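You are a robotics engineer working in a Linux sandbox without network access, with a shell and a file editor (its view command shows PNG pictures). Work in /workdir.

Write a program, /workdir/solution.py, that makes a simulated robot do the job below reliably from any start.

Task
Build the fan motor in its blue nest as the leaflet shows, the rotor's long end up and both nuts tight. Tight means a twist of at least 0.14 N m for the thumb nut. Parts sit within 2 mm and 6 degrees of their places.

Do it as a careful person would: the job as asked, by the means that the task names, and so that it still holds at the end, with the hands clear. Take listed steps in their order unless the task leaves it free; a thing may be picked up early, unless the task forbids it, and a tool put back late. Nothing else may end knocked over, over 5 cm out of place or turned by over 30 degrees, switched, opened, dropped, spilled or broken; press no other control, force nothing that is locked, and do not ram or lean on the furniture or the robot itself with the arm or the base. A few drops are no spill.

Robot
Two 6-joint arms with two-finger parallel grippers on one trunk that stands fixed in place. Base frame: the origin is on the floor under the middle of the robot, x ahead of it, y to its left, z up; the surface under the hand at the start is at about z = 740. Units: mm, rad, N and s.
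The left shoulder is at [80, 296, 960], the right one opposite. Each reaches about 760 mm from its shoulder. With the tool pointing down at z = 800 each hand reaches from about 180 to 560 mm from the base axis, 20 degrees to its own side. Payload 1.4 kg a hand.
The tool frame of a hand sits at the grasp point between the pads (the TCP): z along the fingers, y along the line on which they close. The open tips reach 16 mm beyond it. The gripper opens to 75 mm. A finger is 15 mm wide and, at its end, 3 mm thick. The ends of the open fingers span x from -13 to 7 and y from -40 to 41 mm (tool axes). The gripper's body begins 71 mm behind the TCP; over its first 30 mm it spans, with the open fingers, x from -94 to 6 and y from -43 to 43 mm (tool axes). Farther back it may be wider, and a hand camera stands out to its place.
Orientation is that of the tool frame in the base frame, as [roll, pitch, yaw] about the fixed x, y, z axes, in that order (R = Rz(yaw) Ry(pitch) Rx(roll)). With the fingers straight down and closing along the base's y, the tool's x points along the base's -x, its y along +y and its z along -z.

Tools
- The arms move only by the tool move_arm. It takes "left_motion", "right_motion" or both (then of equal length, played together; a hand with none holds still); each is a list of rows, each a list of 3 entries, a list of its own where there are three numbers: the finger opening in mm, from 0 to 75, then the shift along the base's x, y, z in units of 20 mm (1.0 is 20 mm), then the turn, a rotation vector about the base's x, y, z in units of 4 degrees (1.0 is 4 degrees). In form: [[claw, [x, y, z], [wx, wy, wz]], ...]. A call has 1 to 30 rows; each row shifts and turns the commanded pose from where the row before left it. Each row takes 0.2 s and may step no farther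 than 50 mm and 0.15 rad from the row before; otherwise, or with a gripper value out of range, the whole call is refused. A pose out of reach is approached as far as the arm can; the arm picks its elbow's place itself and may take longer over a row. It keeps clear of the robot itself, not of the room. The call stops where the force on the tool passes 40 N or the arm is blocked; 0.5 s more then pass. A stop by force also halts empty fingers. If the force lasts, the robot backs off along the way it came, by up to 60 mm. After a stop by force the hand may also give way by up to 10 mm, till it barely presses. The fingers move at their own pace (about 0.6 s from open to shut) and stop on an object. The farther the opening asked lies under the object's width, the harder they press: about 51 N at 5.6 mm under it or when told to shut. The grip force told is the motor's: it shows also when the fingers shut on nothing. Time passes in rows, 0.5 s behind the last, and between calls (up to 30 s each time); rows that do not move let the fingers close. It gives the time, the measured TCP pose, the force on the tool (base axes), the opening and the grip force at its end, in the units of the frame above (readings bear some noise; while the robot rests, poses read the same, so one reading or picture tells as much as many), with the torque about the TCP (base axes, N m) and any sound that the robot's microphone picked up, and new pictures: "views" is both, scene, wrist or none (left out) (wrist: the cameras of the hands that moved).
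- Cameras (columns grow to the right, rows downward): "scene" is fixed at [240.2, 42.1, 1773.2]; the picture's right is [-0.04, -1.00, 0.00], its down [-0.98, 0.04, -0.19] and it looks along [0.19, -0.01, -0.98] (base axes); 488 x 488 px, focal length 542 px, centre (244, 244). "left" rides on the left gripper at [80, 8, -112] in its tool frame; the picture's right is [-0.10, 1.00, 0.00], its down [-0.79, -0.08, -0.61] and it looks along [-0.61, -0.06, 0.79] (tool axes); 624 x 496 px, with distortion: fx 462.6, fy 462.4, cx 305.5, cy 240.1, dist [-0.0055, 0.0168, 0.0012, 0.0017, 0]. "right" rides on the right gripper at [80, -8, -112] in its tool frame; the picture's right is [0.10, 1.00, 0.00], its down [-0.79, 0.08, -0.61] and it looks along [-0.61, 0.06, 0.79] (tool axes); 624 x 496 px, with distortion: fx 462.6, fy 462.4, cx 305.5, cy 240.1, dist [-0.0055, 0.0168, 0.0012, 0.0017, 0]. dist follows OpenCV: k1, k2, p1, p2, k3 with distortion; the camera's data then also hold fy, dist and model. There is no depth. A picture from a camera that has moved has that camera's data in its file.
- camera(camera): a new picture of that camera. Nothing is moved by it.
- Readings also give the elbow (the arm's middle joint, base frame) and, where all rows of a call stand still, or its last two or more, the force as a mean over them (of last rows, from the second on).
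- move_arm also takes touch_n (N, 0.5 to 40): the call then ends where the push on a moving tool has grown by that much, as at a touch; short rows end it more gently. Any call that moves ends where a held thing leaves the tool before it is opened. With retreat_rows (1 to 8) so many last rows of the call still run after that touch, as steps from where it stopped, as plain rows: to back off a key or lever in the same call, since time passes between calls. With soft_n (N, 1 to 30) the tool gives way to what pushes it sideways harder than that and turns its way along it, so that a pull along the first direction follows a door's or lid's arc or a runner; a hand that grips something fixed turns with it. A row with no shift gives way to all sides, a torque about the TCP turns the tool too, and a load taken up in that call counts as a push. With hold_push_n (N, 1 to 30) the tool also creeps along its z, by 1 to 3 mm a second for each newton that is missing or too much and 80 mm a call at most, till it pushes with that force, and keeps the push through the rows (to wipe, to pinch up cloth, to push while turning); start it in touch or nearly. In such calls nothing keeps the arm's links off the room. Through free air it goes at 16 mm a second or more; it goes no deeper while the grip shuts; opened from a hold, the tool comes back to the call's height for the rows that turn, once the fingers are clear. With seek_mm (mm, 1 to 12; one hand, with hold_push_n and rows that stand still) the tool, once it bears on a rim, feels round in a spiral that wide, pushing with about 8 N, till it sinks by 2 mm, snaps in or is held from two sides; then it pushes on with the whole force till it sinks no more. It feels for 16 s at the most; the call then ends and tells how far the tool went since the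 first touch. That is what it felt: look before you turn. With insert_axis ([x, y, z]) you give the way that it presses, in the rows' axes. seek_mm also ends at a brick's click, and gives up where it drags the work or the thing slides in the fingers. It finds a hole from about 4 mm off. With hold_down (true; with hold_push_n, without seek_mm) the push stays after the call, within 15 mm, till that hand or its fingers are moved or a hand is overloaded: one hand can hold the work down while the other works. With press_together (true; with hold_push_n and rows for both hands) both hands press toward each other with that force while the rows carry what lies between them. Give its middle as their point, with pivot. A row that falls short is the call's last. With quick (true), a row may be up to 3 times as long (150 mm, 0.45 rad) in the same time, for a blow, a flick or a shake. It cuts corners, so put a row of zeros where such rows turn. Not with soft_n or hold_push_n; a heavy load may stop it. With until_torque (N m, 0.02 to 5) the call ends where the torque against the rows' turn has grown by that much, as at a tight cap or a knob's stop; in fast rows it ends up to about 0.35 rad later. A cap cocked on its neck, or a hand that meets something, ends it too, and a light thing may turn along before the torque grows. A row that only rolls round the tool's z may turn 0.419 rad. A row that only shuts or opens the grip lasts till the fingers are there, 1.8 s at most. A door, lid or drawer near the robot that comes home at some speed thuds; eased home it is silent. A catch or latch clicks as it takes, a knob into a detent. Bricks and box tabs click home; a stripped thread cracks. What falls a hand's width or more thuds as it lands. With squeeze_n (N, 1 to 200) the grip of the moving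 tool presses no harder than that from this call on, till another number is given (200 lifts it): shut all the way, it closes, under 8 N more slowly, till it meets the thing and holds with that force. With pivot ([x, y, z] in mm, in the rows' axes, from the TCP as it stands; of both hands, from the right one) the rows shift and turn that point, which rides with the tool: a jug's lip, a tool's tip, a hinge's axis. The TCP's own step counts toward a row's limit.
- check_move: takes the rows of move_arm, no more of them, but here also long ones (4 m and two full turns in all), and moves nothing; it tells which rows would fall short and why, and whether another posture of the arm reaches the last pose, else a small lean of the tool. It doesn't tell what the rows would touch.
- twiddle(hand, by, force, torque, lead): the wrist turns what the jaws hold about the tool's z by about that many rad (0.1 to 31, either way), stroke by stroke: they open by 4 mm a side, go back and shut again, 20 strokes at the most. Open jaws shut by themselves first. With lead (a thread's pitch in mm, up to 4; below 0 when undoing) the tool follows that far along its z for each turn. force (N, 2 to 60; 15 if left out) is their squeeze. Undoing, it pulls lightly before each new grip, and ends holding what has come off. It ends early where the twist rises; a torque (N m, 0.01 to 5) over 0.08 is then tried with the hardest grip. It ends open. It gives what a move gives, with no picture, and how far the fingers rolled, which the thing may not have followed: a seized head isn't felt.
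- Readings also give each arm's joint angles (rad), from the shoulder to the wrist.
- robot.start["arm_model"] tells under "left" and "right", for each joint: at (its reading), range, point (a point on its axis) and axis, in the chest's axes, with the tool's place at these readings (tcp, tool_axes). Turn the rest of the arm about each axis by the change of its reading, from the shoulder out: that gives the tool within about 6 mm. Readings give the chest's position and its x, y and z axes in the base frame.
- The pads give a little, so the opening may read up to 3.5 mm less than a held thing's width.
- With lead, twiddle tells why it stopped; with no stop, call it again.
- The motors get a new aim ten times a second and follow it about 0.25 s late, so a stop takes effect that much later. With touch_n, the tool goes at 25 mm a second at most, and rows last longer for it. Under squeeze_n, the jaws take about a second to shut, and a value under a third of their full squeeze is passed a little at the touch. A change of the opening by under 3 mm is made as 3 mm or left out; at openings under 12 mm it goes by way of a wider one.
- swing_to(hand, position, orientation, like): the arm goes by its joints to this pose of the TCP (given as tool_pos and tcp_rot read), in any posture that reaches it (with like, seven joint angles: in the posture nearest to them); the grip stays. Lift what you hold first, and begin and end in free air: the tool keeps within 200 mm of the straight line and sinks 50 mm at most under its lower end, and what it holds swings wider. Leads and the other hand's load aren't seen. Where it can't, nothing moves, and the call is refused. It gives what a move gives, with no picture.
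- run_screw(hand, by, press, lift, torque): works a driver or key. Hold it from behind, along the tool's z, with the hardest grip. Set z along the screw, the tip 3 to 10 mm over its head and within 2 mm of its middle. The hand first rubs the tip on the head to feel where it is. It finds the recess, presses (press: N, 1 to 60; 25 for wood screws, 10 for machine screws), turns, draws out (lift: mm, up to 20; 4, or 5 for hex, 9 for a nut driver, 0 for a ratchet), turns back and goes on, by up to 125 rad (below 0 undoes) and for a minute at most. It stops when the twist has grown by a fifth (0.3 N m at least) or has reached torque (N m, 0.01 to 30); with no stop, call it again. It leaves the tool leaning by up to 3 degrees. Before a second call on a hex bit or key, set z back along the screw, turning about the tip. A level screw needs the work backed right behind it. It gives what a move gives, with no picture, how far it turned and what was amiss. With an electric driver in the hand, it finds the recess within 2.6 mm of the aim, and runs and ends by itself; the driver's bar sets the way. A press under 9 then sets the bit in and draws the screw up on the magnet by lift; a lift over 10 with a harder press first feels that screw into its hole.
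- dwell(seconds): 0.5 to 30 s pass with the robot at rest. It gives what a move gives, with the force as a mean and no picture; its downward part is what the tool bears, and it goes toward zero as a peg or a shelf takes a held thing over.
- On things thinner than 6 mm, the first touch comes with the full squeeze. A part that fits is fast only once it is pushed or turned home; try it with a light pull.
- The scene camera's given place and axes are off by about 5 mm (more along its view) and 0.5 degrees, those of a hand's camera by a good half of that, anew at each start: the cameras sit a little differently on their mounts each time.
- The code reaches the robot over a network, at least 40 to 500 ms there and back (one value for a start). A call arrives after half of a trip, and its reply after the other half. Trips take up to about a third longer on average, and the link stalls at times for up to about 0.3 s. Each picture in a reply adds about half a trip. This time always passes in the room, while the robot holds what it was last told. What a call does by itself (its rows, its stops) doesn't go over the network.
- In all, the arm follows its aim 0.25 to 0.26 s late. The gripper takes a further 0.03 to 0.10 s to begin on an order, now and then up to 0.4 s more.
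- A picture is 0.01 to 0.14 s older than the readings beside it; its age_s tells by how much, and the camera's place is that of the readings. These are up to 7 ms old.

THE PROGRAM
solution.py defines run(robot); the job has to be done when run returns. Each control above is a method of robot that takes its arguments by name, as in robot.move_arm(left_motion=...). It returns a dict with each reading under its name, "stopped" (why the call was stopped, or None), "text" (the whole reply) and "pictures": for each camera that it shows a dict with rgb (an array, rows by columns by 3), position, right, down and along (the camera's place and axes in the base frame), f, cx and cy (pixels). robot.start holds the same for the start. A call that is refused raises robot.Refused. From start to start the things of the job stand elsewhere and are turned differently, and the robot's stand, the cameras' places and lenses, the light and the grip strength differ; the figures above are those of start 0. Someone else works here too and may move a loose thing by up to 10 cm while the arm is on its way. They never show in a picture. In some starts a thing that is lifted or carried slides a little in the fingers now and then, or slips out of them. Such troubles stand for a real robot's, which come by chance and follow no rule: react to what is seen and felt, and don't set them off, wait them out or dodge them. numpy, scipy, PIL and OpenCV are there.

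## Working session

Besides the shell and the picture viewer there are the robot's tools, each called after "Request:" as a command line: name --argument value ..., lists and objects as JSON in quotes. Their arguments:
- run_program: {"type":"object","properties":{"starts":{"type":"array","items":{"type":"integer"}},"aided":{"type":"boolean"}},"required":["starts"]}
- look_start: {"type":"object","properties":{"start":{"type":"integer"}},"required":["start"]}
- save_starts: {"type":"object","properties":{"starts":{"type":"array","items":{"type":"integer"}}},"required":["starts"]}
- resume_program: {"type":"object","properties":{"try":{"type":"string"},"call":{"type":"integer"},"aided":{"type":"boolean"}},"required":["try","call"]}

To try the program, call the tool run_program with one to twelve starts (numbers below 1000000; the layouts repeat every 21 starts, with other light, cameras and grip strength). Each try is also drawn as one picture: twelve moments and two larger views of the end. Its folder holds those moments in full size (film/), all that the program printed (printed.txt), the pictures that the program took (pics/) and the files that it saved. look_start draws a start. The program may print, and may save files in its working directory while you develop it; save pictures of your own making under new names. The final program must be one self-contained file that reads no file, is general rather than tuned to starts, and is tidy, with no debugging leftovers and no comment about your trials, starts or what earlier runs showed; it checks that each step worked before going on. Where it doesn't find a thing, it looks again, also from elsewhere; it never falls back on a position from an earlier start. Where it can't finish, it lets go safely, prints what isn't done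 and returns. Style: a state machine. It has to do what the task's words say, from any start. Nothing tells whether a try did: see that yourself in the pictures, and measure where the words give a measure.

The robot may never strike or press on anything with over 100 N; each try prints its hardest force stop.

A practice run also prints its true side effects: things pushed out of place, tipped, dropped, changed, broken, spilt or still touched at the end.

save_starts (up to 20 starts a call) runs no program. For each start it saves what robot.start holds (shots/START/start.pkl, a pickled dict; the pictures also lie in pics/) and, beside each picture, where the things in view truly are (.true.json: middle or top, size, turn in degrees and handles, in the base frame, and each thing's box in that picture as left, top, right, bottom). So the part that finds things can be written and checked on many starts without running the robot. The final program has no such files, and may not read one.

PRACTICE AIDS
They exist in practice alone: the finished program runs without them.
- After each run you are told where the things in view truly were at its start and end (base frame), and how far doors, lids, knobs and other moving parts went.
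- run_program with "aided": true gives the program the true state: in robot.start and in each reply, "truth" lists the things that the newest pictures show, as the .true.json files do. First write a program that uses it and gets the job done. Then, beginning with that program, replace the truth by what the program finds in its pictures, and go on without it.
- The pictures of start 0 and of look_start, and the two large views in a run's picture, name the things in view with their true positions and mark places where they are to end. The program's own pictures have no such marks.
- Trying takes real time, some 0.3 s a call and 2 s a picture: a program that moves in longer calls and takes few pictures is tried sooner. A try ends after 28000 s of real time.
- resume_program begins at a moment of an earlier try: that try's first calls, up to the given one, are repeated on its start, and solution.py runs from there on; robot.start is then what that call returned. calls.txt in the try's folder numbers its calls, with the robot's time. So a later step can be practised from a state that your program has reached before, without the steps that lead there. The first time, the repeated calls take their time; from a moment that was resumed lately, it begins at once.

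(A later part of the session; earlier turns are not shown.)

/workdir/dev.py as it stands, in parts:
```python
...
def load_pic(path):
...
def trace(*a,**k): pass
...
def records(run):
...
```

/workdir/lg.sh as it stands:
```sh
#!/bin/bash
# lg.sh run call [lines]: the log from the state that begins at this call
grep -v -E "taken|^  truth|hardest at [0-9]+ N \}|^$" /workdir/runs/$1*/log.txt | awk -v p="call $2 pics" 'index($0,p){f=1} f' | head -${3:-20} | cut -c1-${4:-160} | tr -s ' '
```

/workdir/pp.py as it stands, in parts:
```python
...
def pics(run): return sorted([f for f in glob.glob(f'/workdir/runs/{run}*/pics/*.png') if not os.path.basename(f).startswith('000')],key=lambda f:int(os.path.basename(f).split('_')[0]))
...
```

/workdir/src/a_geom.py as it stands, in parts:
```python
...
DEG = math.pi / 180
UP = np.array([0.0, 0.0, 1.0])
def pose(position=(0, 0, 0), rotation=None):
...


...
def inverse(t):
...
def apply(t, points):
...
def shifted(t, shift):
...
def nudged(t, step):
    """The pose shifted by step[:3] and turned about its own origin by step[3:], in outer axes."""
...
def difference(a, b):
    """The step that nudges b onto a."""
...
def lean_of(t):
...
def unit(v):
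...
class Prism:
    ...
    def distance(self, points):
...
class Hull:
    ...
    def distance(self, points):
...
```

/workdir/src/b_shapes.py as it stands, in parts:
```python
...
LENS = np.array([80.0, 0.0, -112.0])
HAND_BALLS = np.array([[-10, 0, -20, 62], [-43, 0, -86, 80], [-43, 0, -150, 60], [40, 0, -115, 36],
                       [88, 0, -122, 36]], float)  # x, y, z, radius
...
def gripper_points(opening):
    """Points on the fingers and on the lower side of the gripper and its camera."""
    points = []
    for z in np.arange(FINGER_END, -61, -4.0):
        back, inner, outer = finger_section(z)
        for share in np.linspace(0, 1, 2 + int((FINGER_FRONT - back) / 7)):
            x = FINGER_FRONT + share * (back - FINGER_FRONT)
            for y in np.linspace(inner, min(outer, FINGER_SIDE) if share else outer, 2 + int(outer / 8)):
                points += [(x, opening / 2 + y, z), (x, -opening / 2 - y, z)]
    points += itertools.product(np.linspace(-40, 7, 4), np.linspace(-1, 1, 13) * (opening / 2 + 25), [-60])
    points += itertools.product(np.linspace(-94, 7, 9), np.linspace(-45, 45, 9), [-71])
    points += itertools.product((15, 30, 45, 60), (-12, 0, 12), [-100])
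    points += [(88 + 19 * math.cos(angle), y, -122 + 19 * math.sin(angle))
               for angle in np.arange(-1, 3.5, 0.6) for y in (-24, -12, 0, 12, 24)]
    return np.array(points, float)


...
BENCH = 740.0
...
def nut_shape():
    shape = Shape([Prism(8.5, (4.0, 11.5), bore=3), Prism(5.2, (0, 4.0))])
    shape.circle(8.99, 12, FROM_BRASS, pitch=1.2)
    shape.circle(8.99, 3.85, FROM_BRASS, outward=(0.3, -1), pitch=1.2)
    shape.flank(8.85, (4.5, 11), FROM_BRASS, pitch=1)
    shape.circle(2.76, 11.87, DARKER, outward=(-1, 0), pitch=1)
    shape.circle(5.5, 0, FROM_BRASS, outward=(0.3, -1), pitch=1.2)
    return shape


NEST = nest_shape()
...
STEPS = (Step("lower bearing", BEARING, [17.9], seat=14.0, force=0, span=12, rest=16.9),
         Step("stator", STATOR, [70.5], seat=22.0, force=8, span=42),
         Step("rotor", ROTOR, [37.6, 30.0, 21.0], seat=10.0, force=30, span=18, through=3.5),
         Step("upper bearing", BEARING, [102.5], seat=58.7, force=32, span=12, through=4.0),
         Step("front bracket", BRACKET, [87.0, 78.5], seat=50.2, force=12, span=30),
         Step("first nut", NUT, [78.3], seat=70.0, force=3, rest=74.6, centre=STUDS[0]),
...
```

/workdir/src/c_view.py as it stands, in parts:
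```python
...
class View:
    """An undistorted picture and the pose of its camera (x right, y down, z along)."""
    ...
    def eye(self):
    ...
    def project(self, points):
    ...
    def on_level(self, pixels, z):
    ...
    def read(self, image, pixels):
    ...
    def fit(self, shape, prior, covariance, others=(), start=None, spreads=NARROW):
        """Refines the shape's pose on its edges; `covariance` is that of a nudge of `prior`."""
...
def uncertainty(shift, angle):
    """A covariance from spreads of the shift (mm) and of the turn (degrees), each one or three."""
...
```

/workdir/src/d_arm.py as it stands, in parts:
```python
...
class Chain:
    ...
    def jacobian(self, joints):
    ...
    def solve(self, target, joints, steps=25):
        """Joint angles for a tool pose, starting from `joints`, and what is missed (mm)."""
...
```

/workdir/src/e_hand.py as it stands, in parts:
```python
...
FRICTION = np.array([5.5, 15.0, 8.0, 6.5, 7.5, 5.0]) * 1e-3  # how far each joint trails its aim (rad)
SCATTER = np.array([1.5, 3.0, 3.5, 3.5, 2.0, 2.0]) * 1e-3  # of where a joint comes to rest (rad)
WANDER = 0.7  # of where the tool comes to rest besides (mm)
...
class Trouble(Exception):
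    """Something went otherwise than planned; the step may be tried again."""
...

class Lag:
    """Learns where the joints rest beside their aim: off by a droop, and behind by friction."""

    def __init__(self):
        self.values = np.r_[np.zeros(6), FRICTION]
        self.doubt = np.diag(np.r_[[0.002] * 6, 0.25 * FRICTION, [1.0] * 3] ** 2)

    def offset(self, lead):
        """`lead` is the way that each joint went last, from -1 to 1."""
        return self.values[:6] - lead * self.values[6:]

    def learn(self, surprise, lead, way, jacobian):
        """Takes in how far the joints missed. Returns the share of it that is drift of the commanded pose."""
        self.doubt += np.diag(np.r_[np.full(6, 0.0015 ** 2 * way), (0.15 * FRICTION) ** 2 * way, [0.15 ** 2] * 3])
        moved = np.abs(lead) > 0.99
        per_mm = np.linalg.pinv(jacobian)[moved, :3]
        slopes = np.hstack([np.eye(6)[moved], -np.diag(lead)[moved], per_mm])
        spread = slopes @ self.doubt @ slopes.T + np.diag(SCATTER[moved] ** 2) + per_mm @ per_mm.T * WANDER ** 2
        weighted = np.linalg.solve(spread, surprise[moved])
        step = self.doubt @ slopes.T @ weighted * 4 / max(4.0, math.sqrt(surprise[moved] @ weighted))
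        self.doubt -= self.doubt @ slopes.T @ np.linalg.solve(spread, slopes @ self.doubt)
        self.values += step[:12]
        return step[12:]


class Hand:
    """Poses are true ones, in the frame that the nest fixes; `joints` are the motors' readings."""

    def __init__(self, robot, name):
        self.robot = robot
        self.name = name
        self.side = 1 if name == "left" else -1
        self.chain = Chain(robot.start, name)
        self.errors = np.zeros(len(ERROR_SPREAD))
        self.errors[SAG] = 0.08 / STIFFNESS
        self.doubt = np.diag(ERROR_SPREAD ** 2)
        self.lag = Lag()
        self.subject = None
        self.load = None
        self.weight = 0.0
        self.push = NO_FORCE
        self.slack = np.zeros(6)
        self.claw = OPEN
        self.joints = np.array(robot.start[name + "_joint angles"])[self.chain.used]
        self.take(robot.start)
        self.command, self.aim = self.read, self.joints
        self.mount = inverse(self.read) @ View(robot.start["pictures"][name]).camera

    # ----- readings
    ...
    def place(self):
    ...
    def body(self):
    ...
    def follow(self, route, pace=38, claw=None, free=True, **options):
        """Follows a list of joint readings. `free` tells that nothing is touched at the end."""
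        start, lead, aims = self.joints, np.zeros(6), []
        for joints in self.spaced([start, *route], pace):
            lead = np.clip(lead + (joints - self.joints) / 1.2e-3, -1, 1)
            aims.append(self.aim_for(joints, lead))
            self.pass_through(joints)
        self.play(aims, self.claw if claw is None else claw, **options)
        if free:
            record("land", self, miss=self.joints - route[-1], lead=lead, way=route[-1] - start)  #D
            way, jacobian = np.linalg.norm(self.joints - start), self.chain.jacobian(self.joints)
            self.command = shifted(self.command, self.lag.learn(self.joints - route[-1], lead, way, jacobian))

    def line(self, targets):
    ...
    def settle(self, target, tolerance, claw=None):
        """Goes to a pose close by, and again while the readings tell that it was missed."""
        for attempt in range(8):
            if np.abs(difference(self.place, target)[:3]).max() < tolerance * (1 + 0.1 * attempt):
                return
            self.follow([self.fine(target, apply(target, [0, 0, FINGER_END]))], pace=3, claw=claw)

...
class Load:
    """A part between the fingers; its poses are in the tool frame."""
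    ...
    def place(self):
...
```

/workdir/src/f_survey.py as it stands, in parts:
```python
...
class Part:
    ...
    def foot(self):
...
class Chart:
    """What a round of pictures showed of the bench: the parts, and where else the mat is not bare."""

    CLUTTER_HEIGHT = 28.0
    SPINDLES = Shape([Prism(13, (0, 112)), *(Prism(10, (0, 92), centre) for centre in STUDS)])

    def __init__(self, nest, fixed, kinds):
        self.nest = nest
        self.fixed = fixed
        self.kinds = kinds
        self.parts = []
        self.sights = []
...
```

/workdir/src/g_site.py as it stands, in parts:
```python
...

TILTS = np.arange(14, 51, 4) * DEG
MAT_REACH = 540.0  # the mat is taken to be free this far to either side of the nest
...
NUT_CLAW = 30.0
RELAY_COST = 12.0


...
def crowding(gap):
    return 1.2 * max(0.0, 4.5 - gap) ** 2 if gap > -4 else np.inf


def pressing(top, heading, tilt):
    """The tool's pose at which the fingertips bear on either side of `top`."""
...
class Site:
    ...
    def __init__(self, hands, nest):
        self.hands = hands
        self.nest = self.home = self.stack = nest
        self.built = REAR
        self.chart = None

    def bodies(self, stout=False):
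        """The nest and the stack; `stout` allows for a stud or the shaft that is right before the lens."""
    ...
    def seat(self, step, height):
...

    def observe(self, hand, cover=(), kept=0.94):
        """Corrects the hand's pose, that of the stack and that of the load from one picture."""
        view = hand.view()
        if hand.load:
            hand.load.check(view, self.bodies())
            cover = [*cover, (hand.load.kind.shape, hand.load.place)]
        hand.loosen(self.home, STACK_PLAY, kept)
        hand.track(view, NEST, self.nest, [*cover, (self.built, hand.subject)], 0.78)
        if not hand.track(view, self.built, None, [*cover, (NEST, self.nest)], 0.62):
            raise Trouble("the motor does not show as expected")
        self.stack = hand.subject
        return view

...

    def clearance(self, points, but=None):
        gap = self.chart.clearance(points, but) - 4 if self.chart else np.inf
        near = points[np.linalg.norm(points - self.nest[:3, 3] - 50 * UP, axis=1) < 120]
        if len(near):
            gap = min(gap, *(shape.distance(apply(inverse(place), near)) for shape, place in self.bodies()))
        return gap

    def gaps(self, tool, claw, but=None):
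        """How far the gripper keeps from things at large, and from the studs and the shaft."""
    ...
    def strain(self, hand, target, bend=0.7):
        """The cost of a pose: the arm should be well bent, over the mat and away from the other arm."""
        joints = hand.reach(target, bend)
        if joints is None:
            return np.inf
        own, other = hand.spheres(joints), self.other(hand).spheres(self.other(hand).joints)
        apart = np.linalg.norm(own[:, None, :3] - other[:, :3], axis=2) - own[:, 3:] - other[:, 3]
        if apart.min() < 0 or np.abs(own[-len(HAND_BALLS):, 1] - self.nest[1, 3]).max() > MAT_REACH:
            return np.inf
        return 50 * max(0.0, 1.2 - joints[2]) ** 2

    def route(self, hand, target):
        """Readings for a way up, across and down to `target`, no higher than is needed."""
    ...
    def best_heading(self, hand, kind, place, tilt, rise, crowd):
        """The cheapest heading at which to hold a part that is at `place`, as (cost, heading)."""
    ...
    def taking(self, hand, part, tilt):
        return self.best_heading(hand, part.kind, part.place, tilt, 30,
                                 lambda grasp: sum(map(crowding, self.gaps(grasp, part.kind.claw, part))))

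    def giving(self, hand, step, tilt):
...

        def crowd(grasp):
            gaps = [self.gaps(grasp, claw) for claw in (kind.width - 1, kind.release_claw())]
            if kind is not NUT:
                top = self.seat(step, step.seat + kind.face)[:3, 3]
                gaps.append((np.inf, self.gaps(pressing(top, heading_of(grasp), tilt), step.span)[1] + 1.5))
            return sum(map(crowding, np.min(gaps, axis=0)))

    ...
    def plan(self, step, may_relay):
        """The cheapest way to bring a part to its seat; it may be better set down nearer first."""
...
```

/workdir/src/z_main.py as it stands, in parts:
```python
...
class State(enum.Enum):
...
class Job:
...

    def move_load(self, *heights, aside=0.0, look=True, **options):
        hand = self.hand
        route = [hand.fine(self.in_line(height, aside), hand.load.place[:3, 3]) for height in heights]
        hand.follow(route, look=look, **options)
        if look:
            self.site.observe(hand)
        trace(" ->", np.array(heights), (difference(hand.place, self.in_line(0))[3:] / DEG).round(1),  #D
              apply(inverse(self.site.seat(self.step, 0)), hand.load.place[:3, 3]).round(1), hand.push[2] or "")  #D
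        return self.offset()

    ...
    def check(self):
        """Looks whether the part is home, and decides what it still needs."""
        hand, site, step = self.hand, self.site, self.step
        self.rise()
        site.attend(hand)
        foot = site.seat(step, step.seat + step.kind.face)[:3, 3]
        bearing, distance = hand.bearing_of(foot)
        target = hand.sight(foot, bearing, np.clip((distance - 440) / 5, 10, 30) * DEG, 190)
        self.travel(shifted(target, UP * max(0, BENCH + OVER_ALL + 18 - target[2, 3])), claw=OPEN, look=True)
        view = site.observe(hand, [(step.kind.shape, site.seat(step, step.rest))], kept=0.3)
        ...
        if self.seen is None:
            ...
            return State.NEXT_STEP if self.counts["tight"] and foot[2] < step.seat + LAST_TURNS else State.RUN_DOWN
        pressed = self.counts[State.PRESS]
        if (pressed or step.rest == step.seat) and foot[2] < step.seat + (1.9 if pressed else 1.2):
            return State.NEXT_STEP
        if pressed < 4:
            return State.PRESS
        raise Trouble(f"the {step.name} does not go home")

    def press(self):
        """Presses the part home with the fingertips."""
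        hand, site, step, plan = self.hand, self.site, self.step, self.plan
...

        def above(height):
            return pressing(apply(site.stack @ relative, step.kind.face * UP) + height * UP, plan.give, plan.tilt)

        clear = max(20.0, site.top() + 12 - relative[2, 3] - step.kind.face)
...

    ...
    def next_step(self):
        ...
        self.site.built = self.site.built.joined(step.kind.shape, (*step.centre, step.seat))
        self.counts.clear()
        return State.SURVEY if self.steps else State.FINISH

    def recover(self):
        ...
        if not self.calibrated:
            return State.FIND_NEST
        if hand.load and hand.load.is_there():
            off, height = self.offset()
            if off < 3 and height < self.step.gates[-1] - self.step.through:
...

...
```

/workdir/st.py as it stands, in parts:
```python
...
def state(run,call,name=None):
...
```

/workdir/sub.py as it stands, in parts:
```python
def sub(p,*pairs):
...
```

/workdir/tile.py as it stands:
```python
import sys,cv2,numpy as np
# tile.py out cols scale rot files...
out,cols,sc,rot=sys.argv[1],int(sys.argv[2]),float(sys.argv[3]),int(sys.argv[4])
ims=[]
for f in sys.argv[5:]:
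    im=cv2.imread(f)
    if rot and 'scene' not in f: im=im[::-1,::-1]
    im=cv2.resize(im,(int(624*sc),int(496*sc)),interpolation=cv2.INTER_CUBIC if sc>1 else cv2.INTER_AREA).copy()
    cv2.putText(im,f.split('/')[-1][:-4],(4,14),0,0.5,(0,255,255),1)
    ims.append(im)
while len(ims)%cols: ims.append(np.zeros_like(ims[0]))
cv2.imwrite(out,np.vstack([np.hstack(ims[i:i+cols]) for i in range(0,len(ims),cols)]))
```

View /workdir/tmp/a.png

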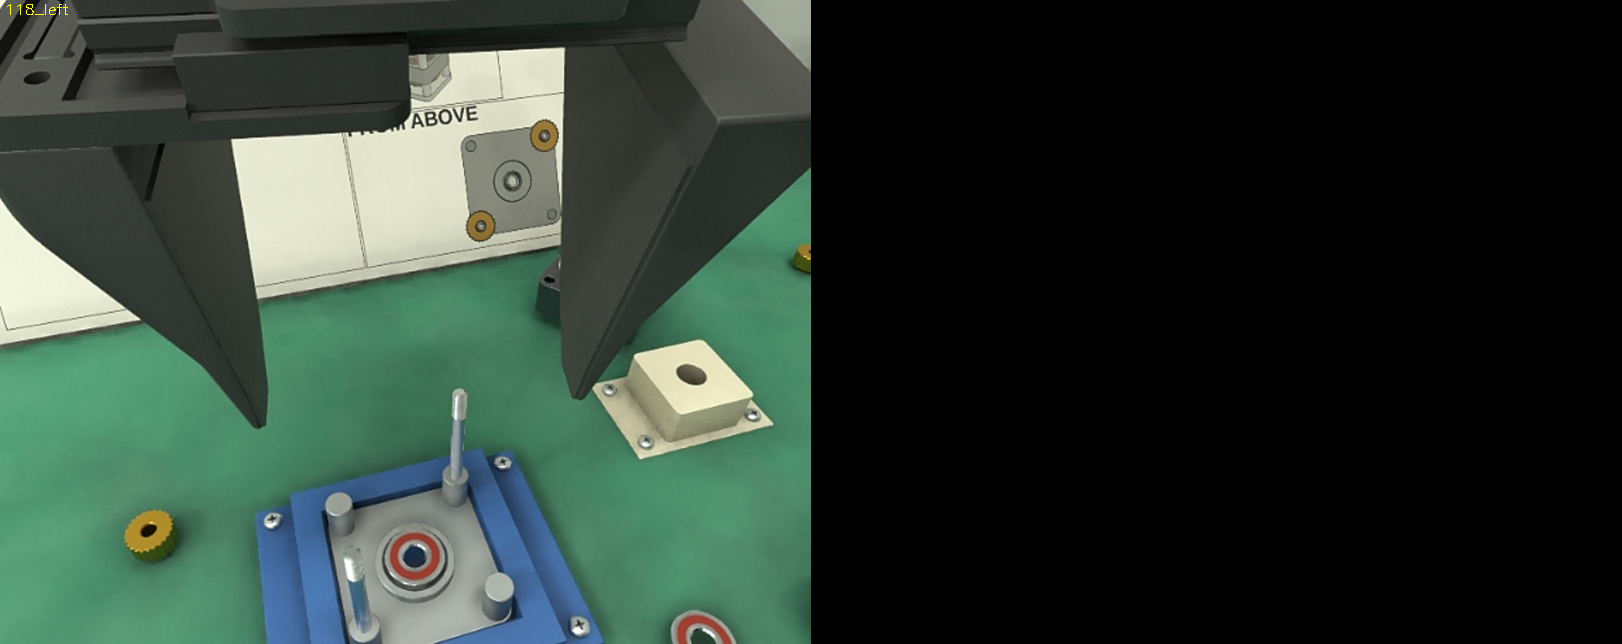

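```bash
cd /workdir && cat > a9.py <<'E'
from st import *
j=state('049_start93',115);h=j.hands[0]
v=View(load_pic('runs/049_start93/pics/118_left.png'));v.camera=h.place@h.mount
f=lambda u,w:np.array([623-u/1.3,495-w/1.3])
print(v.project(apply(j.site.nest,[0,0,21])),f(413,557))
b=v.on_level(f(668,441),742);print(b)
for z in (16,18,20,22,24,26,28): print(z,[v.on_level(f(*p),740+z)[:2].round().tolist() for p in ((674,413),(633,352),(702,339),(753,394))])
E
python a9.py
```

```text
[-135.12  135.47] [305.31  66.54]
[489.24 366.79 742.  ]
16 [[502.0, 369.0], [545.0, 403.0], [578.0, 359.0], [539.0, 323.0]]
18 [[500.0, 369.0], [543.0, 403.0], [576.0, 360.0], [537.0, 324.0]]
20 [[498.0, 369.0], [541.0, 403.0], [574.0, 360.0], [535.0, 324.0]]
22 [[497.0, 370.0], [539.0, 403.0], [572.0, 361.0], [533.0, 325.0]]
24 [[495.0, 370.0], [537.0, 403.0], [569.0, 361.0], [531.0, 325.0]]
26 [[493.0, 370.0], [535.0, 403.0], [567.0, 361.0], [529.0, 326.0]]
28 [[491.0, 371.0], [533.0, 404.0], [565.0, 362.0], [527.0, 327.0]]
```

```bash
cd /workdir && cat > a9.py <<'E'
from st import *
j=state('049_start93',115);h=j.hands[0]
R=[r for r in records('049_start93') if r['what']=='move' and r['hand']=='left' and 110<r['n']<125]
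v=View(load_pic('runs/049_start93/pics/118_left.png'))
f=lambda u,w:np.array([623-u/1.3,495-w/1.3])
def err(r):
    v.camera=r['tool']@h.mount;return np.linalg.norm(v.project(apply(j.site.nest,[0,0,21]))-f(413,557))
r=min(R,key=err);print(r['n'],err(r))
b=v.on_level(f(668,441),742);print(b, v.on_level(f(628,392),742), v.on_level(f(745,422),742))
for z in (16,18,20,22,24,26,28): print(z,[v.on_level(f(*p),740+z)[:2].round().tolist() for p in ((674,413),(633,352),(702,339),(753,394))])
E
python a9.py
```

```text
123 8.216926556716313
[554.41  67.46 742.  ] [586.79  68.05 742.  ] [552.39  25.9  742.  ]
16 [[559.0, 65.0], [600.0, 61.0], [597.0, 22.0], [557.0, 23.0]]
18 [[558.0, 67.0], [598.0, 62.0], [595.0, 24.0], [556.0, 25.0]]
20 [[557.0, 68.0], [596.0, 64.0], [593.0, 26.0], [555.0, 27.0]]
22 [[555.0, 70.0], [595.0, 65.0], [592.0, 27.0], [554.0, 29.0]]
24 [[554.0, 72.0], [593.0, 67.0], [590.0, 29.0], [552.0, 31.0]]
26 [[553.0, 73.0], [592.0, 69.0], [589.0, 31.0], [551.0, 33.0]]
28 [[552.0, 75.0], [590.0, 70.0], [587.0, 33.0], [550.0, 35.0]]
```

```bash
cd /workdir && grep -n "== " runs/049_start97/log.txt | head -14 | cut -c1-60; ./lg.sh 049_start97 $(grep "== RELEASE lower" runs/049_start97/log.txt | head -1 | awk '{print $6}') 16; grep "truth" runs/049_start97/log.txt | sed 's/.0,/,/g' | grep -o "('ball bear'[^)]*), ('ball bear'[^)]*)"; for f in runs/049*/log.txt; do awk '/== CHECK lower/{f=1} f&&/on stack/{s=$0;f=0} /== NEXT_STEP lower/{print s; exit}' $f | tr -s ' '; done
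```

```text
2:== FIND_NEST lower bearing call 0 pics 0 t 0 real 0
5:== CALIBRATE lower bearing call 3 pics 1 t 5.0 real 3
17:== SURVEY lower bearing call 14 pics 11 t 36.3 real 28
21:== PICK lower bearing call 20 pics 16 t 51.8 real 47
30:== INSERT lower bearing call 27 pics 21 t 66.7 real 58
38:== RELEASE lower bearing call 33 pics 27 t 80.7 real 76
41:== CHECK lower bearing call 38 pics 27 t 89.8 real 86
44:== PRESS lower bearing call 39 pics 28 t 91.6 real 88
50:== CHECK lower bearing call 50 pics 30 t 113.0 real 106
53:== NEXT_STEP lower bearing call 51 pics 31 t 115.0 real 1
56:== SURVEY stator call 51 pics 31 t 115.0 real 108
60:== PICK stator call 57 pics 36 t 130.8 real 121
65:== RECOVER stator call 58 pics 37 t 136.0 real 124
68:== CHECK stator call 59 pics 37 t 137.3 real 125
== RELEASE lower bearing call 33 pics 27 t 80.7 real 76
 pushed 5.0 [-1.7, 1.1, 5.8]
== CHECK lower bearing call 38 pics 27 t 89.8 real 86
[0.97/150][0.89/201] on stack 0.96 118 [-0.02 -0.3 16.49 0.35 0.46 0. ]
== PRESS lower bearing call 39 pics 28 t 91.6 real 88
(!)[0.94/264][0.85/242] press [-1.87 -4.07 14.67 -0.02 -0.15 -0.33]
[0.94/282][0.90/232] press [-1.11 -3.37 4.63 0.05 -0.07 -0.2 ]
 press [ 0.81 -1.26 2.61 0.04 -0.46 -0.06]
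 pushed 28 [0.9, -1.0, 25.1]
== CHECK lower bearing call 50 pics 30 t 113.0 real 106
[0.97/159][0.89/209] on stack 0.89 113 [ 0. -0. 14.95 7.01 8.12 -0.01]
== NEXT_STEP lower bearing call 51 pics 31 t 115.0 real 108
== SURVEY stator call 51 pics 31 t 115.0 real 108
 chart [('stator', 605.0, 95.0), ('bearing', 594.0, 199.0), ('thumb nut', 359.0, -0.0), ('front bracket', 435.0, -123.0), ('rotor', 422.0, -257.0), ('thumb nut
 plan left 15.0 [605.02 95.36 740.01] [ 34. -15.93 -0.05] None
== PICK stator call 57 pics 36 t 130.8 real 121
('ball bear', 534, -9, 13, 11), ('ball bear', 594, 199, 0, 0)
('ball bear', 534, -9, 13, 11), ('ball bear', 594, 199, 0, 0)
('ball bear', 534, -9, 13, 11), ('ball bear', 594, 199, 0, 0)
('ball bear', 534, -10, 14, 0), ('ball bear', 594, 199, 0, 0)
('ball bear', 534, -10, 14, 0), ('ball bear', 535, -10, 59, 0)
('ball bear', 534, -10, 14, 0), ('ball bear', 535, -10, 59, 0)
('ball bear', 534, -10, 14, 0), ('ball bear', 535, -10, 59, 0)
('ball bear', 534, -10, 14, 0), ('ball bear', 535, -10, 59, 0)
('ball bear', 535, -10, 14, 0), ('ball bear', 535, -10, 59, 0)
('ball bear', 535, -10, 14, 0), ('ball bear', 535, -10, 59, 0)
('ball bear', 535, -10, 14, 0), ('ball bear', 535, -10, 59, 0)
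[1.00/226][0.87/230] on stack 0.91 140 [-0. -0.01 14.33 -0.41 -0.27 -0. ]
[0.98/191][0.86/220] on stack 0.91 121 [-0.07 0.14 14.47 -0.17 -0.08 0. ]
[0.92/189][0.86/223] on stack 0.86 117 [-0.07 -0.3 14.34 -0.12 -0.1 -0. ]
[0.92/277][0.91/234] on stack 0.85 123 [-0.13 -0.03 14.1 -0.11 -0.04 -0. ]
[0.93/196][0.83/214] on stack 0.87 111 [-0.05 0.06 14.79 -0.57 0.41 -0. ]
[0.98/217][0.89/272] on stack 0.95 154 [-0.21 0.03 14.17 0.15 -0.25 0. ]
[0.99/221][0.88/267] on stack 0.98 155 [-0.28 0.09 15. -0.76 -1.29 -0. ]
[0.97/184][0.83/217] on stack 0.87 112 [ 0.09 0.05 14.31 -0.24 0.33 -0. ]
[0.95/281][0.90/250] on stack 0.87 111 [-0.11 -0.07 14.1 -0.05 -0.19 0. ]
[0.97/159][0.89/209] on stack 0.89 113 [ 0. -0. 14.95 7.01 8.12 -0.01]
[0.94/136][0.81/192] on stack 0.85 101 [-0.06 0.26 14.55 0.18 0.33 0. ]
[0.99/223][0.81/228] on stack 0.88 134 [-0.14 0.37 14.59 -0.31 0.44 -0. ]
```

```bash
cd /workdir && grep -h -B2 "TROUBLE.*\(does not show\|sit well\)" runs/049*/log.txt | grep -v "^$" | cut -c1-200 | tr -s ' '; grep "== .* first nut" runs/049_start97/log.txt | head -8
```

```text
== INSERT rotor call 119 pics 83 t 249.3 real 243
[h0.86][0.00/0][0.66/35]
TROUBLE INSERT the motor does not show as expected
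--
== INSERT rotor call 122 pics 84 t 254.1 real 248
[h0.85][0.00/0][0.67/27]
TROUBLE INSERT the motor does not show as expected
--
 { 202 stops so far: 1, the hardest at 44 N }
[h0.86][0.00/0][0.00/0]
TROUBLE INSERT the motor does not show as expected
--
== INSERT first nut call 213 pics 149 t 468.0 real 525
TROUBLE INSERT the thumb nut does not sit well in the fingers
--
== INSERT first nut call 216 pics 150 t 474.0 real 531
TROUBLE INSERT the thumb nut does not sit well in the fingers
--
== INSERT rotor call 104 pics 66 t 189.1 real 194
[h0.85][0.00/0][1.00/33]
TROUBLE INSERT the motor does not show as expected
== SURVEY first nut call 198 pics 139 t 437.4 real 501
== PICK first nut call 204 pics 144 t 452.2 real 514
== INSERT first nut call 213 pics 149 t 468.0 real 525
== RECOVER first nut call 214 pics 150 t 471.1 real 528
== INSERT first nut call 216 pics 150 t 474.0 real 531
== RECOVER first nut call 217 pics 151 t 475.2 real 532
== SET_DOWN first nut call 219 pics 151 t 478.2 real 535
== SURVEY first nut call 227 pics 152 t 493.4 real 547
```

```bash
cd /workdir && cat pp.py; grep -l "motor does not show" runs/049*/log.txt; ./lg.sh 049_start97 204 9; ls runs/049_start97/pics | grep png | awk -F_ '$1>=212 && $1<=240' | tr '\n' ' '; ls runs/049_start101/pics | grep png | sed -n '84,92p' | tr '\n' ' '; ls runs/049_start97/pics | grep png | sed -n '150,156p' | tr '\n' ' '
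```

```text
import sys,glob,os
# pp.py run first last [cols scale] : tiles the pictures first+1..last in the log's count
def pics(run): return sorted([f for f in glob.glob(f'/workdir/runs/{run}*/pics/*.png') if not os.path.basename(f).startswith('000')],key=lambda f:int(os.path.basename(f).split('_')[0]))
if __name__=='__main__':
    a=sys.argv;P=pics(a[1])[int(a[2]):int(a[3])]
    os.system(f'python /workdir/tile.py /workdir/tmp/a.png {a[4] if len(a)>4 else 3} {a[5] if len(a)>5 else 0.9} 1 '+' '.join(P))
runs/049_start101/log.txt
runs/049_start111/log.txt
runs/049_start98/log.txt
== PICK first nut call 204 pics 144 t 452.2 real 514
 see 0.9 [ 0.2 -2.45 0.35 0.03 -0.03 -0. ] miss [-11.89 -13.63 46.99 0.15 -0.23 -0.1 ]
 see 0.87 [ 0.49 -0.85 0.38 0.04 -0.01 0.01] miss [-1.73 -1.82 15.63 0.11 -0.08 -0.02]
 see 0.87 [ 0.31 -0.05 0.06 -0. -0.01 0.01] miss [ 0.66 0.61 5.07 0.17 -0.17 -0.04]
 see 0.88 [ 0.31 0.06 0.56 -0. -0. -0. ] miss [-0.13 -0.1 -0.35 -0.09 -0.04 0.02]
 closed 16.5 [ 6.65 -0.18 20.81]
[h0.86] at [ 6.28 -0.04 20.74]
== INSERT first nut call 213 pics 149 t 468.0 real 525
TROUBLE INSERT the thumb nut does not sit well in the fingers
212_left.png 214_right.png 215_right.png 216_right.png 217_right.png 218_right.png 221_right.png 223_right.png 224_right.png 225_right.png 226_right.png 227_right.png 228_right.png 229_right.png 230_right.png 231_right.png 233_right.png 239_right.png 240_right.png 146_left.png 148_left.png 150_left.png 151_left.png 155_left.png 158_left.png 167_left.png 168_left.png 169_left.png 249_right.png 253_right.png 255_right.png 256_right.png 260_right.png 263_right.png 271_right.png 
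```

```bash
cd /workdir && python - <<'E'
import os
from pp import pics
P=pics('049_start97')[148:150]+pics('049_start101')[83:84]+pics('049_start98')[66:67]
os.system('python tile.py tmp/a.png 4 0.72 1 '+' '.join(P))
E
```

```text
(no output)
```

View /workdir/tmp/a.png

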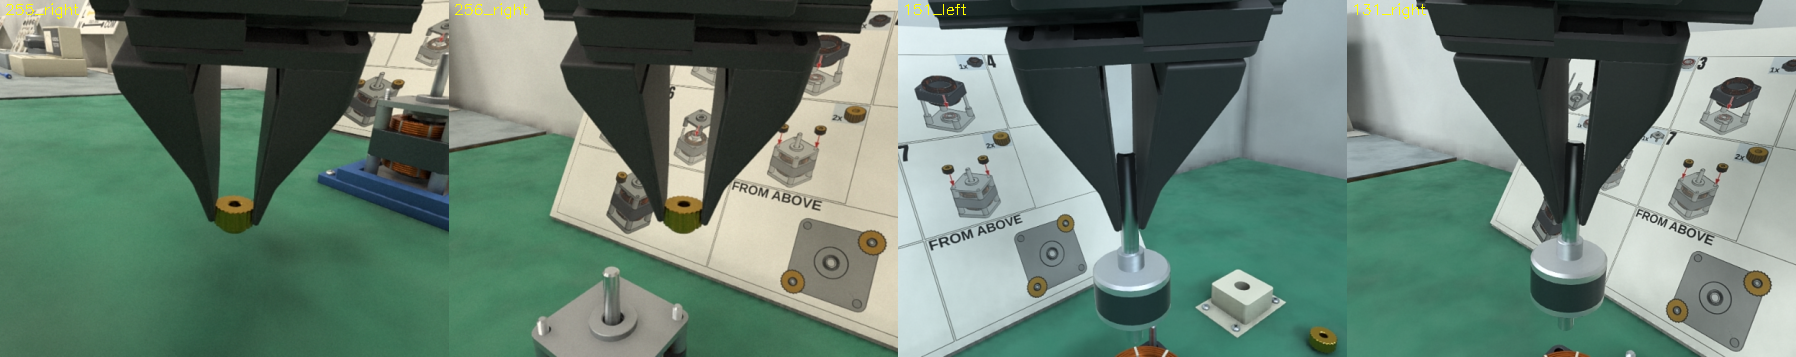

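```bash
cd /workdir && grep -n "FROM_\|^TO_\|^DARKER\|^BRIGHTER\|^ANY" src/a_geom.py; grep -n -A6 "def lean_of" src/a_geom.py; cat sub.py; cat > a9.py <<'E'
from st import *
from pp import pics
# agreement of the held nut under several edge colours
cases=[]
for d in sorted(glob.glob('runs/049*')):
    run=d[5:];L=open(d+'/log.txt').read().split('\n');P=pics(run)
    for l in [l for l in L if l.startswith('== INSERT') and 'nut' in l][:2]:
        w=l.split();c,p=int(w[5]),int(w[7]);h=state(run,c,'INSERT').hand
        for k in (p-1,p,p+2):
            v=View(load_pic(P[k]));v.camera=h.place@h.mount
            if h.name in P[k] and not(run.endswith('97') and k>p): cases.append((run,k,v,h))
for col in ([-1,0,1],[-.8,0,1],[-.6,0,1],[-.6,-.2,1],[-.4,-.2,1],[-.4,0,1]):
    FROM_BRASS=tuple(unit(np.array(col,float)));S=nut_shape()
    a=np.array([v.fit(S,h.load.place,Load.SNUG,[h.body()]).agreement for _,_,v,h in cases]);print(col,np.sort(a)[:8],a.mean().round(2),len(a))
E
python a9.py
```

```text
169:ANY = (0.0, 0.0, 0.0)
170:DARKER = (-0.58, -0.58, -0.58)
171:BRIGHTER = (0.58, 0.58, 0.58)
172:FROM_BLUE = (0.4, 0.6, -1.0)
173:TO_BLUE = (-0.9, -0.1, 1.0)
174:FROM_BRASS = (-1.0, 0.0, 0.8)
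175:FROM_COPPER = (-1.0, 0.2, 0.6)
176:FROM_RED = (-1.0, 0.6, 0.6)
177:TO_RED = (1.0, -0.6, -0.6)
71:def lean_of(t):
72-    return math.acos(np.clip(t[2, 2], -1, 1))
73-
74-
75-def wrap(angle, period=2 * math.pi):
76-    return (angle + period / 2) % period - period / 2
77-
def sub(p,*pairs):
    p='/workdir/src/'+p;s=open(p).read()
    for a,b in pairs:
        if isinstance(a,tuple):
            i=s.index(a[0]);assert s.count(a[0])==1,(p,a[0],s.count(a[0]));j=s.index(a[1],i+1) if a[1] else len(s);s=s[:i]+b+s[j:]
        else:
            assert s.count(a)==1,(p,a,s.count(a))
            s=s.replace(a,b)
    open(p,'w').write(s)
[-1, 0, 1] [0.46 0.46 0.48 0.49 0.56 0.56 0.59 0.59] 0.78 61
[-0.8, 0, 1] [0.46 0.46 0.48 0.49 0.56 0.56 0.59 0.59] 0.78 61
[-0.6, 0, 1] [0.46 0.46 0.48 0.49 0.56 0.56 0.59 0.59] 0.78 61
[-0.6, -0.2, 1] [0.46 0.46 0.48 0.49 0.56 0.56 0.59 0.59] 0.78 61
[-0.4, -0.2, 1] [0.46 0.46 0.48 0.49 0.56 0.56 0.59 0.59] 0.78 61
[-0.4, 0, 1] [0.46 0.46 0.48 0.49 0.56 0.56 0.59 0.59] 0.78 61
```

```bash
cd /workdir && sed -i 's/^    FROM_BRASS=tuple(unit(np.array(col,float)))/    import dev;dev.FROM_BRASS=tuple(1.28*unit(np.array(col,float)))/; s/for col in (\[-1,0,1\]/for col in ([-1,0,.8]/' a9.py && python a9.py
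```

```text
[-1, 0, 0.8] [0.46 0.46 0.48 0.49 0.56 0.56 0.59 0.59] 0.78 61
[-0.8, 0, 1] [0.71 0.72 0.72 0.73 0.73 0.74 0.74 0.74] 0.84 61
[-0.6, 0, 1] [0.57 0.66 0.66 0.66 0.66 0.66 0.66 0.68] 0.76 61
[-0.6, -0.2, 1] [0.7  0.7  0.7  0.7  0.71 0.71 0.72 0.72] 0.82 61
[-0.4, -0.2, 1] [0.59 0.64 0.65 0.66 0.67 0.67 0.67 0.67] 0.73 61
[-0.4, 0, 1] [0.6  0.61 0.65 0.65 0.65 0.66 0.66 0.66] 0.71 61
```

```bash
cd /workdir && sed -i 's/^for col in .*/for col in ([-.9,0,1],[-.8,0,1],[-.7,0,1],[-.7,-.15,1],[-.8,-.1,1],[-.5,-.4,1],[-1,.2,1],[-1,.3,.8],[0,0,0]):/; s/1.28\*unit(np.array(col,float))/1.28*np.array(col)\/(np.linalg.norm(col)+1e-9)/' a9.py && python a9.py
```

```text
[-0.9, 0, 1] [0.76 0.78 0.78 0.78 0.79 0.79 0.8  0.8 ] 0.85 61
[-0.8, 0, 1] [0.71 0.72 0.72 0.73 0.73 0.74 0.74 0.74] 0.84 61
[-0.7, 0, 1] [0.67 0.67 0.68 0.69 0.69 0.71 0.72 0.72] 0.81 61
[-0.7, -0.15, 1] [0.72 0.73 0.74 0.74 0.76 0.76 0.77 0.77] 0.84 61
[-0.8, -0.1, 1] [0.75 0.76 0.78 0.78 0.79 0.79 0.79 0.8 ] 0.85 61
[-0.5, -0.4, 1] [0.73 0.73 0.76 0.77 0.78 0.78 0.78 0.78] 0.84 61
[-1, 0.2, 1] [0.73 0.73 0.74 0.74 0.74 0.75 0.76 0.79] 0.85 61
[-1, 0.3, 0.8] [0.75 0.76 0.77 0.77 0.78 0.79 0.8  0.8 ] 0.85 61
[0, 0, 0] [0.8  0.83 0.84 0.84 0.84 0.84 0.84 0.84] 0.88 61
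```

```bash
cd /workdir && cat > a9.py <<'E'
from st import *
from pp import pics
import dev
cases=[]
for d in sorted(glob.glob('runs/049*')):
    run=d[5:];L=open(d+'/log.txt').read().split('\n');P=pics(run)
    for l in [l for l in L if l.startswith('== NEXT_STEP') and ('nut' in l or 'bracket' in l)]:
        w=l.split();c,p=int(w[5]),int(w[7]);j=state(run,c,'NEXT_STEP');h=j.hand
        v=View(load_pic(P[p-1]));v.camera=h.place@h.mount
        if 'bracket' in l:
            j.next_step();cases.append((0,j,v,STEPS[5]));cases.append((0,j,v,STEPS[6]))
        else: cases.append((1,j,v,j.step))
for col in ([-1,0,.8],[-.9,0,1],[0,0,0]):
    dev.FROM_BRASS=tuple(1.28*np.array(col)/(np.linalg.norm(col)+1e-9));S=nut_shape();A=[[],[]];Z=[]
    for t,j,v,st_ in cases:
        f=max((v.fit(S,j.site.seat(st_,z),uncertainty([.5,.5,2],[4,4,1]),[j.hand.body(),*j.site.bodies()]) for z in np.arange(70,81,2.5)),key=lambda f:f.agreement)
        A[t].append(f.agreement)
        if t: Z.append(f.place[2,3]-740)
    print(col,'neg',np.sort(A[0])[-4:],'pos',np.sort(A[1])[:4],np.mean(Z).round(2),np.std(Z).round(2))
E
python a9.py
```

```text
[-1, 0, 0.8] neg [0.14 0.15 0.19 0.21] pos [0.77 0.82 0.82 0.86] 75.02 0.31
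[-0.9, 0, 1] neg [0.12 0.13 0.13 0.21] pos [0.91 0.91 0.92 0.93] 75.07 0.26
[0, 0, 0] neg [0.3  0.3  0.34 0.35] pos [0.94 0.96 0.96 0.96] 75.23 0.32
```

```bash
cd /workdir && python - <<'E'
from sub import sub
sub('a_geom.py',('FROM_BRASS = (-1.0, 0.0, 0.8)','FROM_BRASS = (-0.8, 0.0, 1.0)'),('TO_BLUE = (-0.9, -0.1, 1.0)\n',''))
sub('b_shapes.py',('3.85, FROM_BRASS, outward','3.85, outward'),('(4.5, 11), FROM_BRASS, pitch','(4.5, 11), pitch'),('5.5, 0, FROM_BRASS, outward','5.5, 0, outward'))
sub('e_hand.py',
(('class Lag:','class Hand:'),'''class Lag:
    """Learns where the joints rest beside their aim: off by a droop, and behind by friction."""

    def __init__(self):
        self.values = np.r_[np.zeros(6), FRICTION]
        self.doubt = np.diag(np.r_[[0.002] * 6, 0.25 * FRICTION, [1.0] * 3, [0.0] * 3] ** 2)

    def offset(self, lead):
        """`lead` is the way that each joint went last, from -1 to 1."""
        return self.values[:6] - lead * self.values[6:]

    def lose_command(self):
        """Allows for the robot having set its commanded pose anew, as it does after a stop."""
        self.doubt[12:, 12:] += uncertainty(8, 2)

    def learn(self, surprise, lead, way, per_drift):
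        """Takes in how far the joints missed. Returns the share of it that is drift of the commanded pose."""
        self.doubt += np.diag(np.r_[np.r_[[0.0015] * 6, 0.15 * FRICTION] ** 2 * way, [0.15 ** 2] * 3, [0.0] * 3])
        moved = np.abs(lead) > 0.99
        slopes, per_mm = np.hstack([np.eye(6), -np.diag(lead), per_drift])[moved], per_drift[moved, :3]
        spread = slopes @ self.doubt @ slopes.T + np.diag(SCATTER[moved] ** 2) + per_mm @ per_mm.T * WANDER ** 2
        weighted = np.linalg.solve(spread, surprise[moved])
        step = self.doubt @ slopes.T @ weighted * 4 / max(4.0, math.sqrt(surprise[moved] @ weighted))
        self.doubt -= self.doubt @ slopes.T @ np.linalg.solve(spread, slopes @ self.doubt)
        self.values += step[:12]
        return step[12:]


'''),
('''                self.command, self.aim = self.read, self.joints
            if "torque''','''                self.command, self.aim = self.read, self.joints
                self.lag.lose_command()
            if "torque'''),
('''            way, jacobian = np.linalg.norm(self.joints - start), self.chain.jacobian(self.joints)
            self.command = shifted(self.command, self.lag.learn(self.joints - route[-1], lead, way, jacobian))
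''','''            axes = block_diag(np.eye(3), self.command[:3, :3])
            per_drift = np.linalg.pinv(self.chain.jacobian(self.joints)) @ axes
            drift = self.lag.learn(self.joints - route[-1], lead, np.linalg.norm(self.joints - start), per_drift)
            self.command = nudged(self.command, axes @ drift)
'''),
('''            if np.abs(difference(self.place, target)[:3]).max() < tolerance * (1 + 0.1 * attempt):
                return
''','''            miss = difference(self.place, target)[:3]
            if np.abs(miss).max() < tolerance * (1 + 0.1 * attempt):
                return
            too_high = too_high + 1 if miss[2] > 3.5 else 0
            if too_high > 4:
                raise Trouble(f"something holds the {self.name} hand up")
'''),
('''        for attempt in range(8):
''','''        too_high = 0
        for attempt in range(8):
'''))
sub('f_survey.py',('CLUTTER_HEIGHT = 28.0','CLUTTER_HEIGHT = 22.0'))
sub('g_site.py',
('np.arange(14, 51, 4)','np.arange(14, 55, 4)'),
('if gap > -4 else np.inf','if gap > -7 else np.inf'),
('RELAY_COST = 12.0\n','CHART_ERROR = 4.0\nRELAY_COST = 12.0\n'),
('''        self.chart = None
''','''        self.chart = None
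        self.mishaps = []  # the hands and poses at which the present step went wrong
'''),
('''    def observe(self, hand, cover=(), kept=0.94):''','''    def observe(self, hand, cover=(), kept=0.94, needed=True):'''),
('''[*cover, (NEST, self.nest)], 0.62):''','''[*cover, (NEST, self.nest)], 0.62) and needed:'''),
('self.chart.clearance(points, but) - 4 if','self.chart.clearance(points, but) - CHART_ERROR if'),
('''            gap = min(gap, *(shape.distance(apply(inverse(place), near)) for shape, place in self.bodies()))
''','''            to_nest = min(shape.distance(apply(inverse(place), near)) for shape, place in self.bodies())
            gap = min(gap, to_nest - CHART_ERROR * (but is not None))
'''),
('''    def clearance(self, points, but=None):
''','''    def clearance(self, points, but=None):
        """How far the points keep from all things `but` the charted part by which they are placed."""
'''),
('''        return 50 * max(0.0, 1.2 - joints[2]) ** 2
''','''        alike = [difference(target, place) for tried, place in self.mishaps if tried is hand]
        return (50 * max(0.0, 1.2 - joints[2]) ** 2
                + sum(10 * math.exp(-16 * step[3:] @ step[3:]) for step in alike if math.hypot(*step[:2]) < 25))
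'''),
('''"""The cost of a pose: the arm should be well bent, over the mat and away from the other arm."""''',
 '''"""The cost of a pose: the arm should be well bent, over the mat, away from the other arm and untroubled."""'''),
('''        return self.best_heading(hand, part.kind, part.place, tilt, 30,
                                 lambda grasp: sum(map(crowding, self.gaps(grasp, part.kind.claw, part))))
''','''        def crowd(grasp):
            under_camera = apply(grasp, CAMERA_BODY[:3])[2] - CAMERA_BODY[3] - BENCH
            return sum(map(crowding, [under_camera - 2, *self.gaps(grasp, part.kind.claw, part)]))

        return self.best_heading(hand, part.kind, part.place, tilt, 30, crowd)
'''))
sub('b_shapes.py',
('''    points += [(88 + 19 * math.cos(angle), y, -122 + 19 * math.sin(angle))
''','''    points += [CAMERA_BODY[:3] + [CAMERA_BODY[3] * math.cos(angle), y, CAMERA_BODY[3] * math.sin(angle)]
'''),
('HAND_BALLS =','CAMERA_BODY = np.array([88.0, 0.0, -122.0, 19.0])  # x, y, z, radius\nHAND_BALLS ='))
sub('z_main.py',
('''            self.site.observe(hand)
        trace(" ->"''','''            self.look_at_stack()
        trace(" ->"'''),
('''    def move_load(self''','''    def look_at_stack(self):
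        """High over its first gate, a long part may leave the stack out of the picture."""
        self.site.observe(self.hand, needed=self.offset()[1] < self.step.gates[0] + 22)

    def move_load(self'''),
('''        site.observe(hand)
        trace(" hover"''','''        self.look_at_stack()
        trace(" hover"'''),
('''        pressed = self.counts[State.PRESS]
        if (pressed or step.rest == step.seat) and foot[2] < step.seat + (1.9 if pressed else 1.2):
            return State.NEXT_STEP
''','''        pressed = self.counts[State.PRESS]
        is_home = foot[2] < step.seat + (1.9 if pressed else 1.2) and lean_of(self.seen) < 4 * DEG
        if is_home and (pressed or step.rest == step.seat):
            return State.NEXT_STEP
'''),
('''        """Presses the part home with the fingertips."""''','''        """Presses the part home with the fingertips; one that is cocked is pressed toward its high side."""'''),
('''            return pressing(apply(site.stack @ relative, step.kind.face * UP) + height * UP, plan.give, plan.tilt)
''','''            face = apply(relative, step.kind.face * UP) - 18 * relative[:3, 2] * [1, 1, 0]
            return pressing(apply(site.stack, face) + height * UP, plan.give, plan.tilt)
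'''),
('''        self.counts.clear()
''','''        self.site.mishaps.clear()
        self.counts.clear()
'''),
('''            return State.FIND_NEST
        if hand.load''','''            return State.FIND_NEST
        self.site.mishaps.append((hand, hand.place))
        if hand.load'''))
E
sed -n 1,40p src/a_geom.py; sed -i 's/^for col in .*/for col in ([-.8,0,1],):/' a9.py; python a9.py
```

```text
import collections
import enum
import functools
import itertools
import math

import cv2
import numpy as np
from scipy.spatial import ConvexHull
from scipy.spatial.transform import Rotation

# ---------------------------------------------------------------------------------------------
# Poses (4 x 4 matrices, mm)
# ---------------------------------------------------------------------------------------------

DEG = math.pi / 180
UP = np.array([0.0, 0.0, 1.0])


def pose(position=(0, 0, 0), rotation=None):
    t = np.eye(4)
    t[:3, 3] = position
    if rotation is not None:
        t[:3, :3] = rotation
    return t


def turn(rotvec):
    return cv2.Rodrigues(np.asarray(rotvec, float))[0]


def rotvec(rotation):
    return Rotation.from_matrix(rotation).as_rotvec()


def upright(position, yaw=0.0):
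    return pose(position, turn(UP * yaw))


def inverse(t):Traceback (most recent call last):
  File "/workdir/a9.py", line 11, in <module>
    j.next_step();cases.append((0,j,v,STEPS[5]));cases.append((0,j,v,STEPS[6]))
    ~~~~~~~~~~~^^
  File "/workdir/src/z_main.py", line 516, in next_step
    self.site.mishaps.clear()
    ^^^^^^^^^^^^^^^^^
AttributeError: 'Site' object has no attribute 'mishaps'
```

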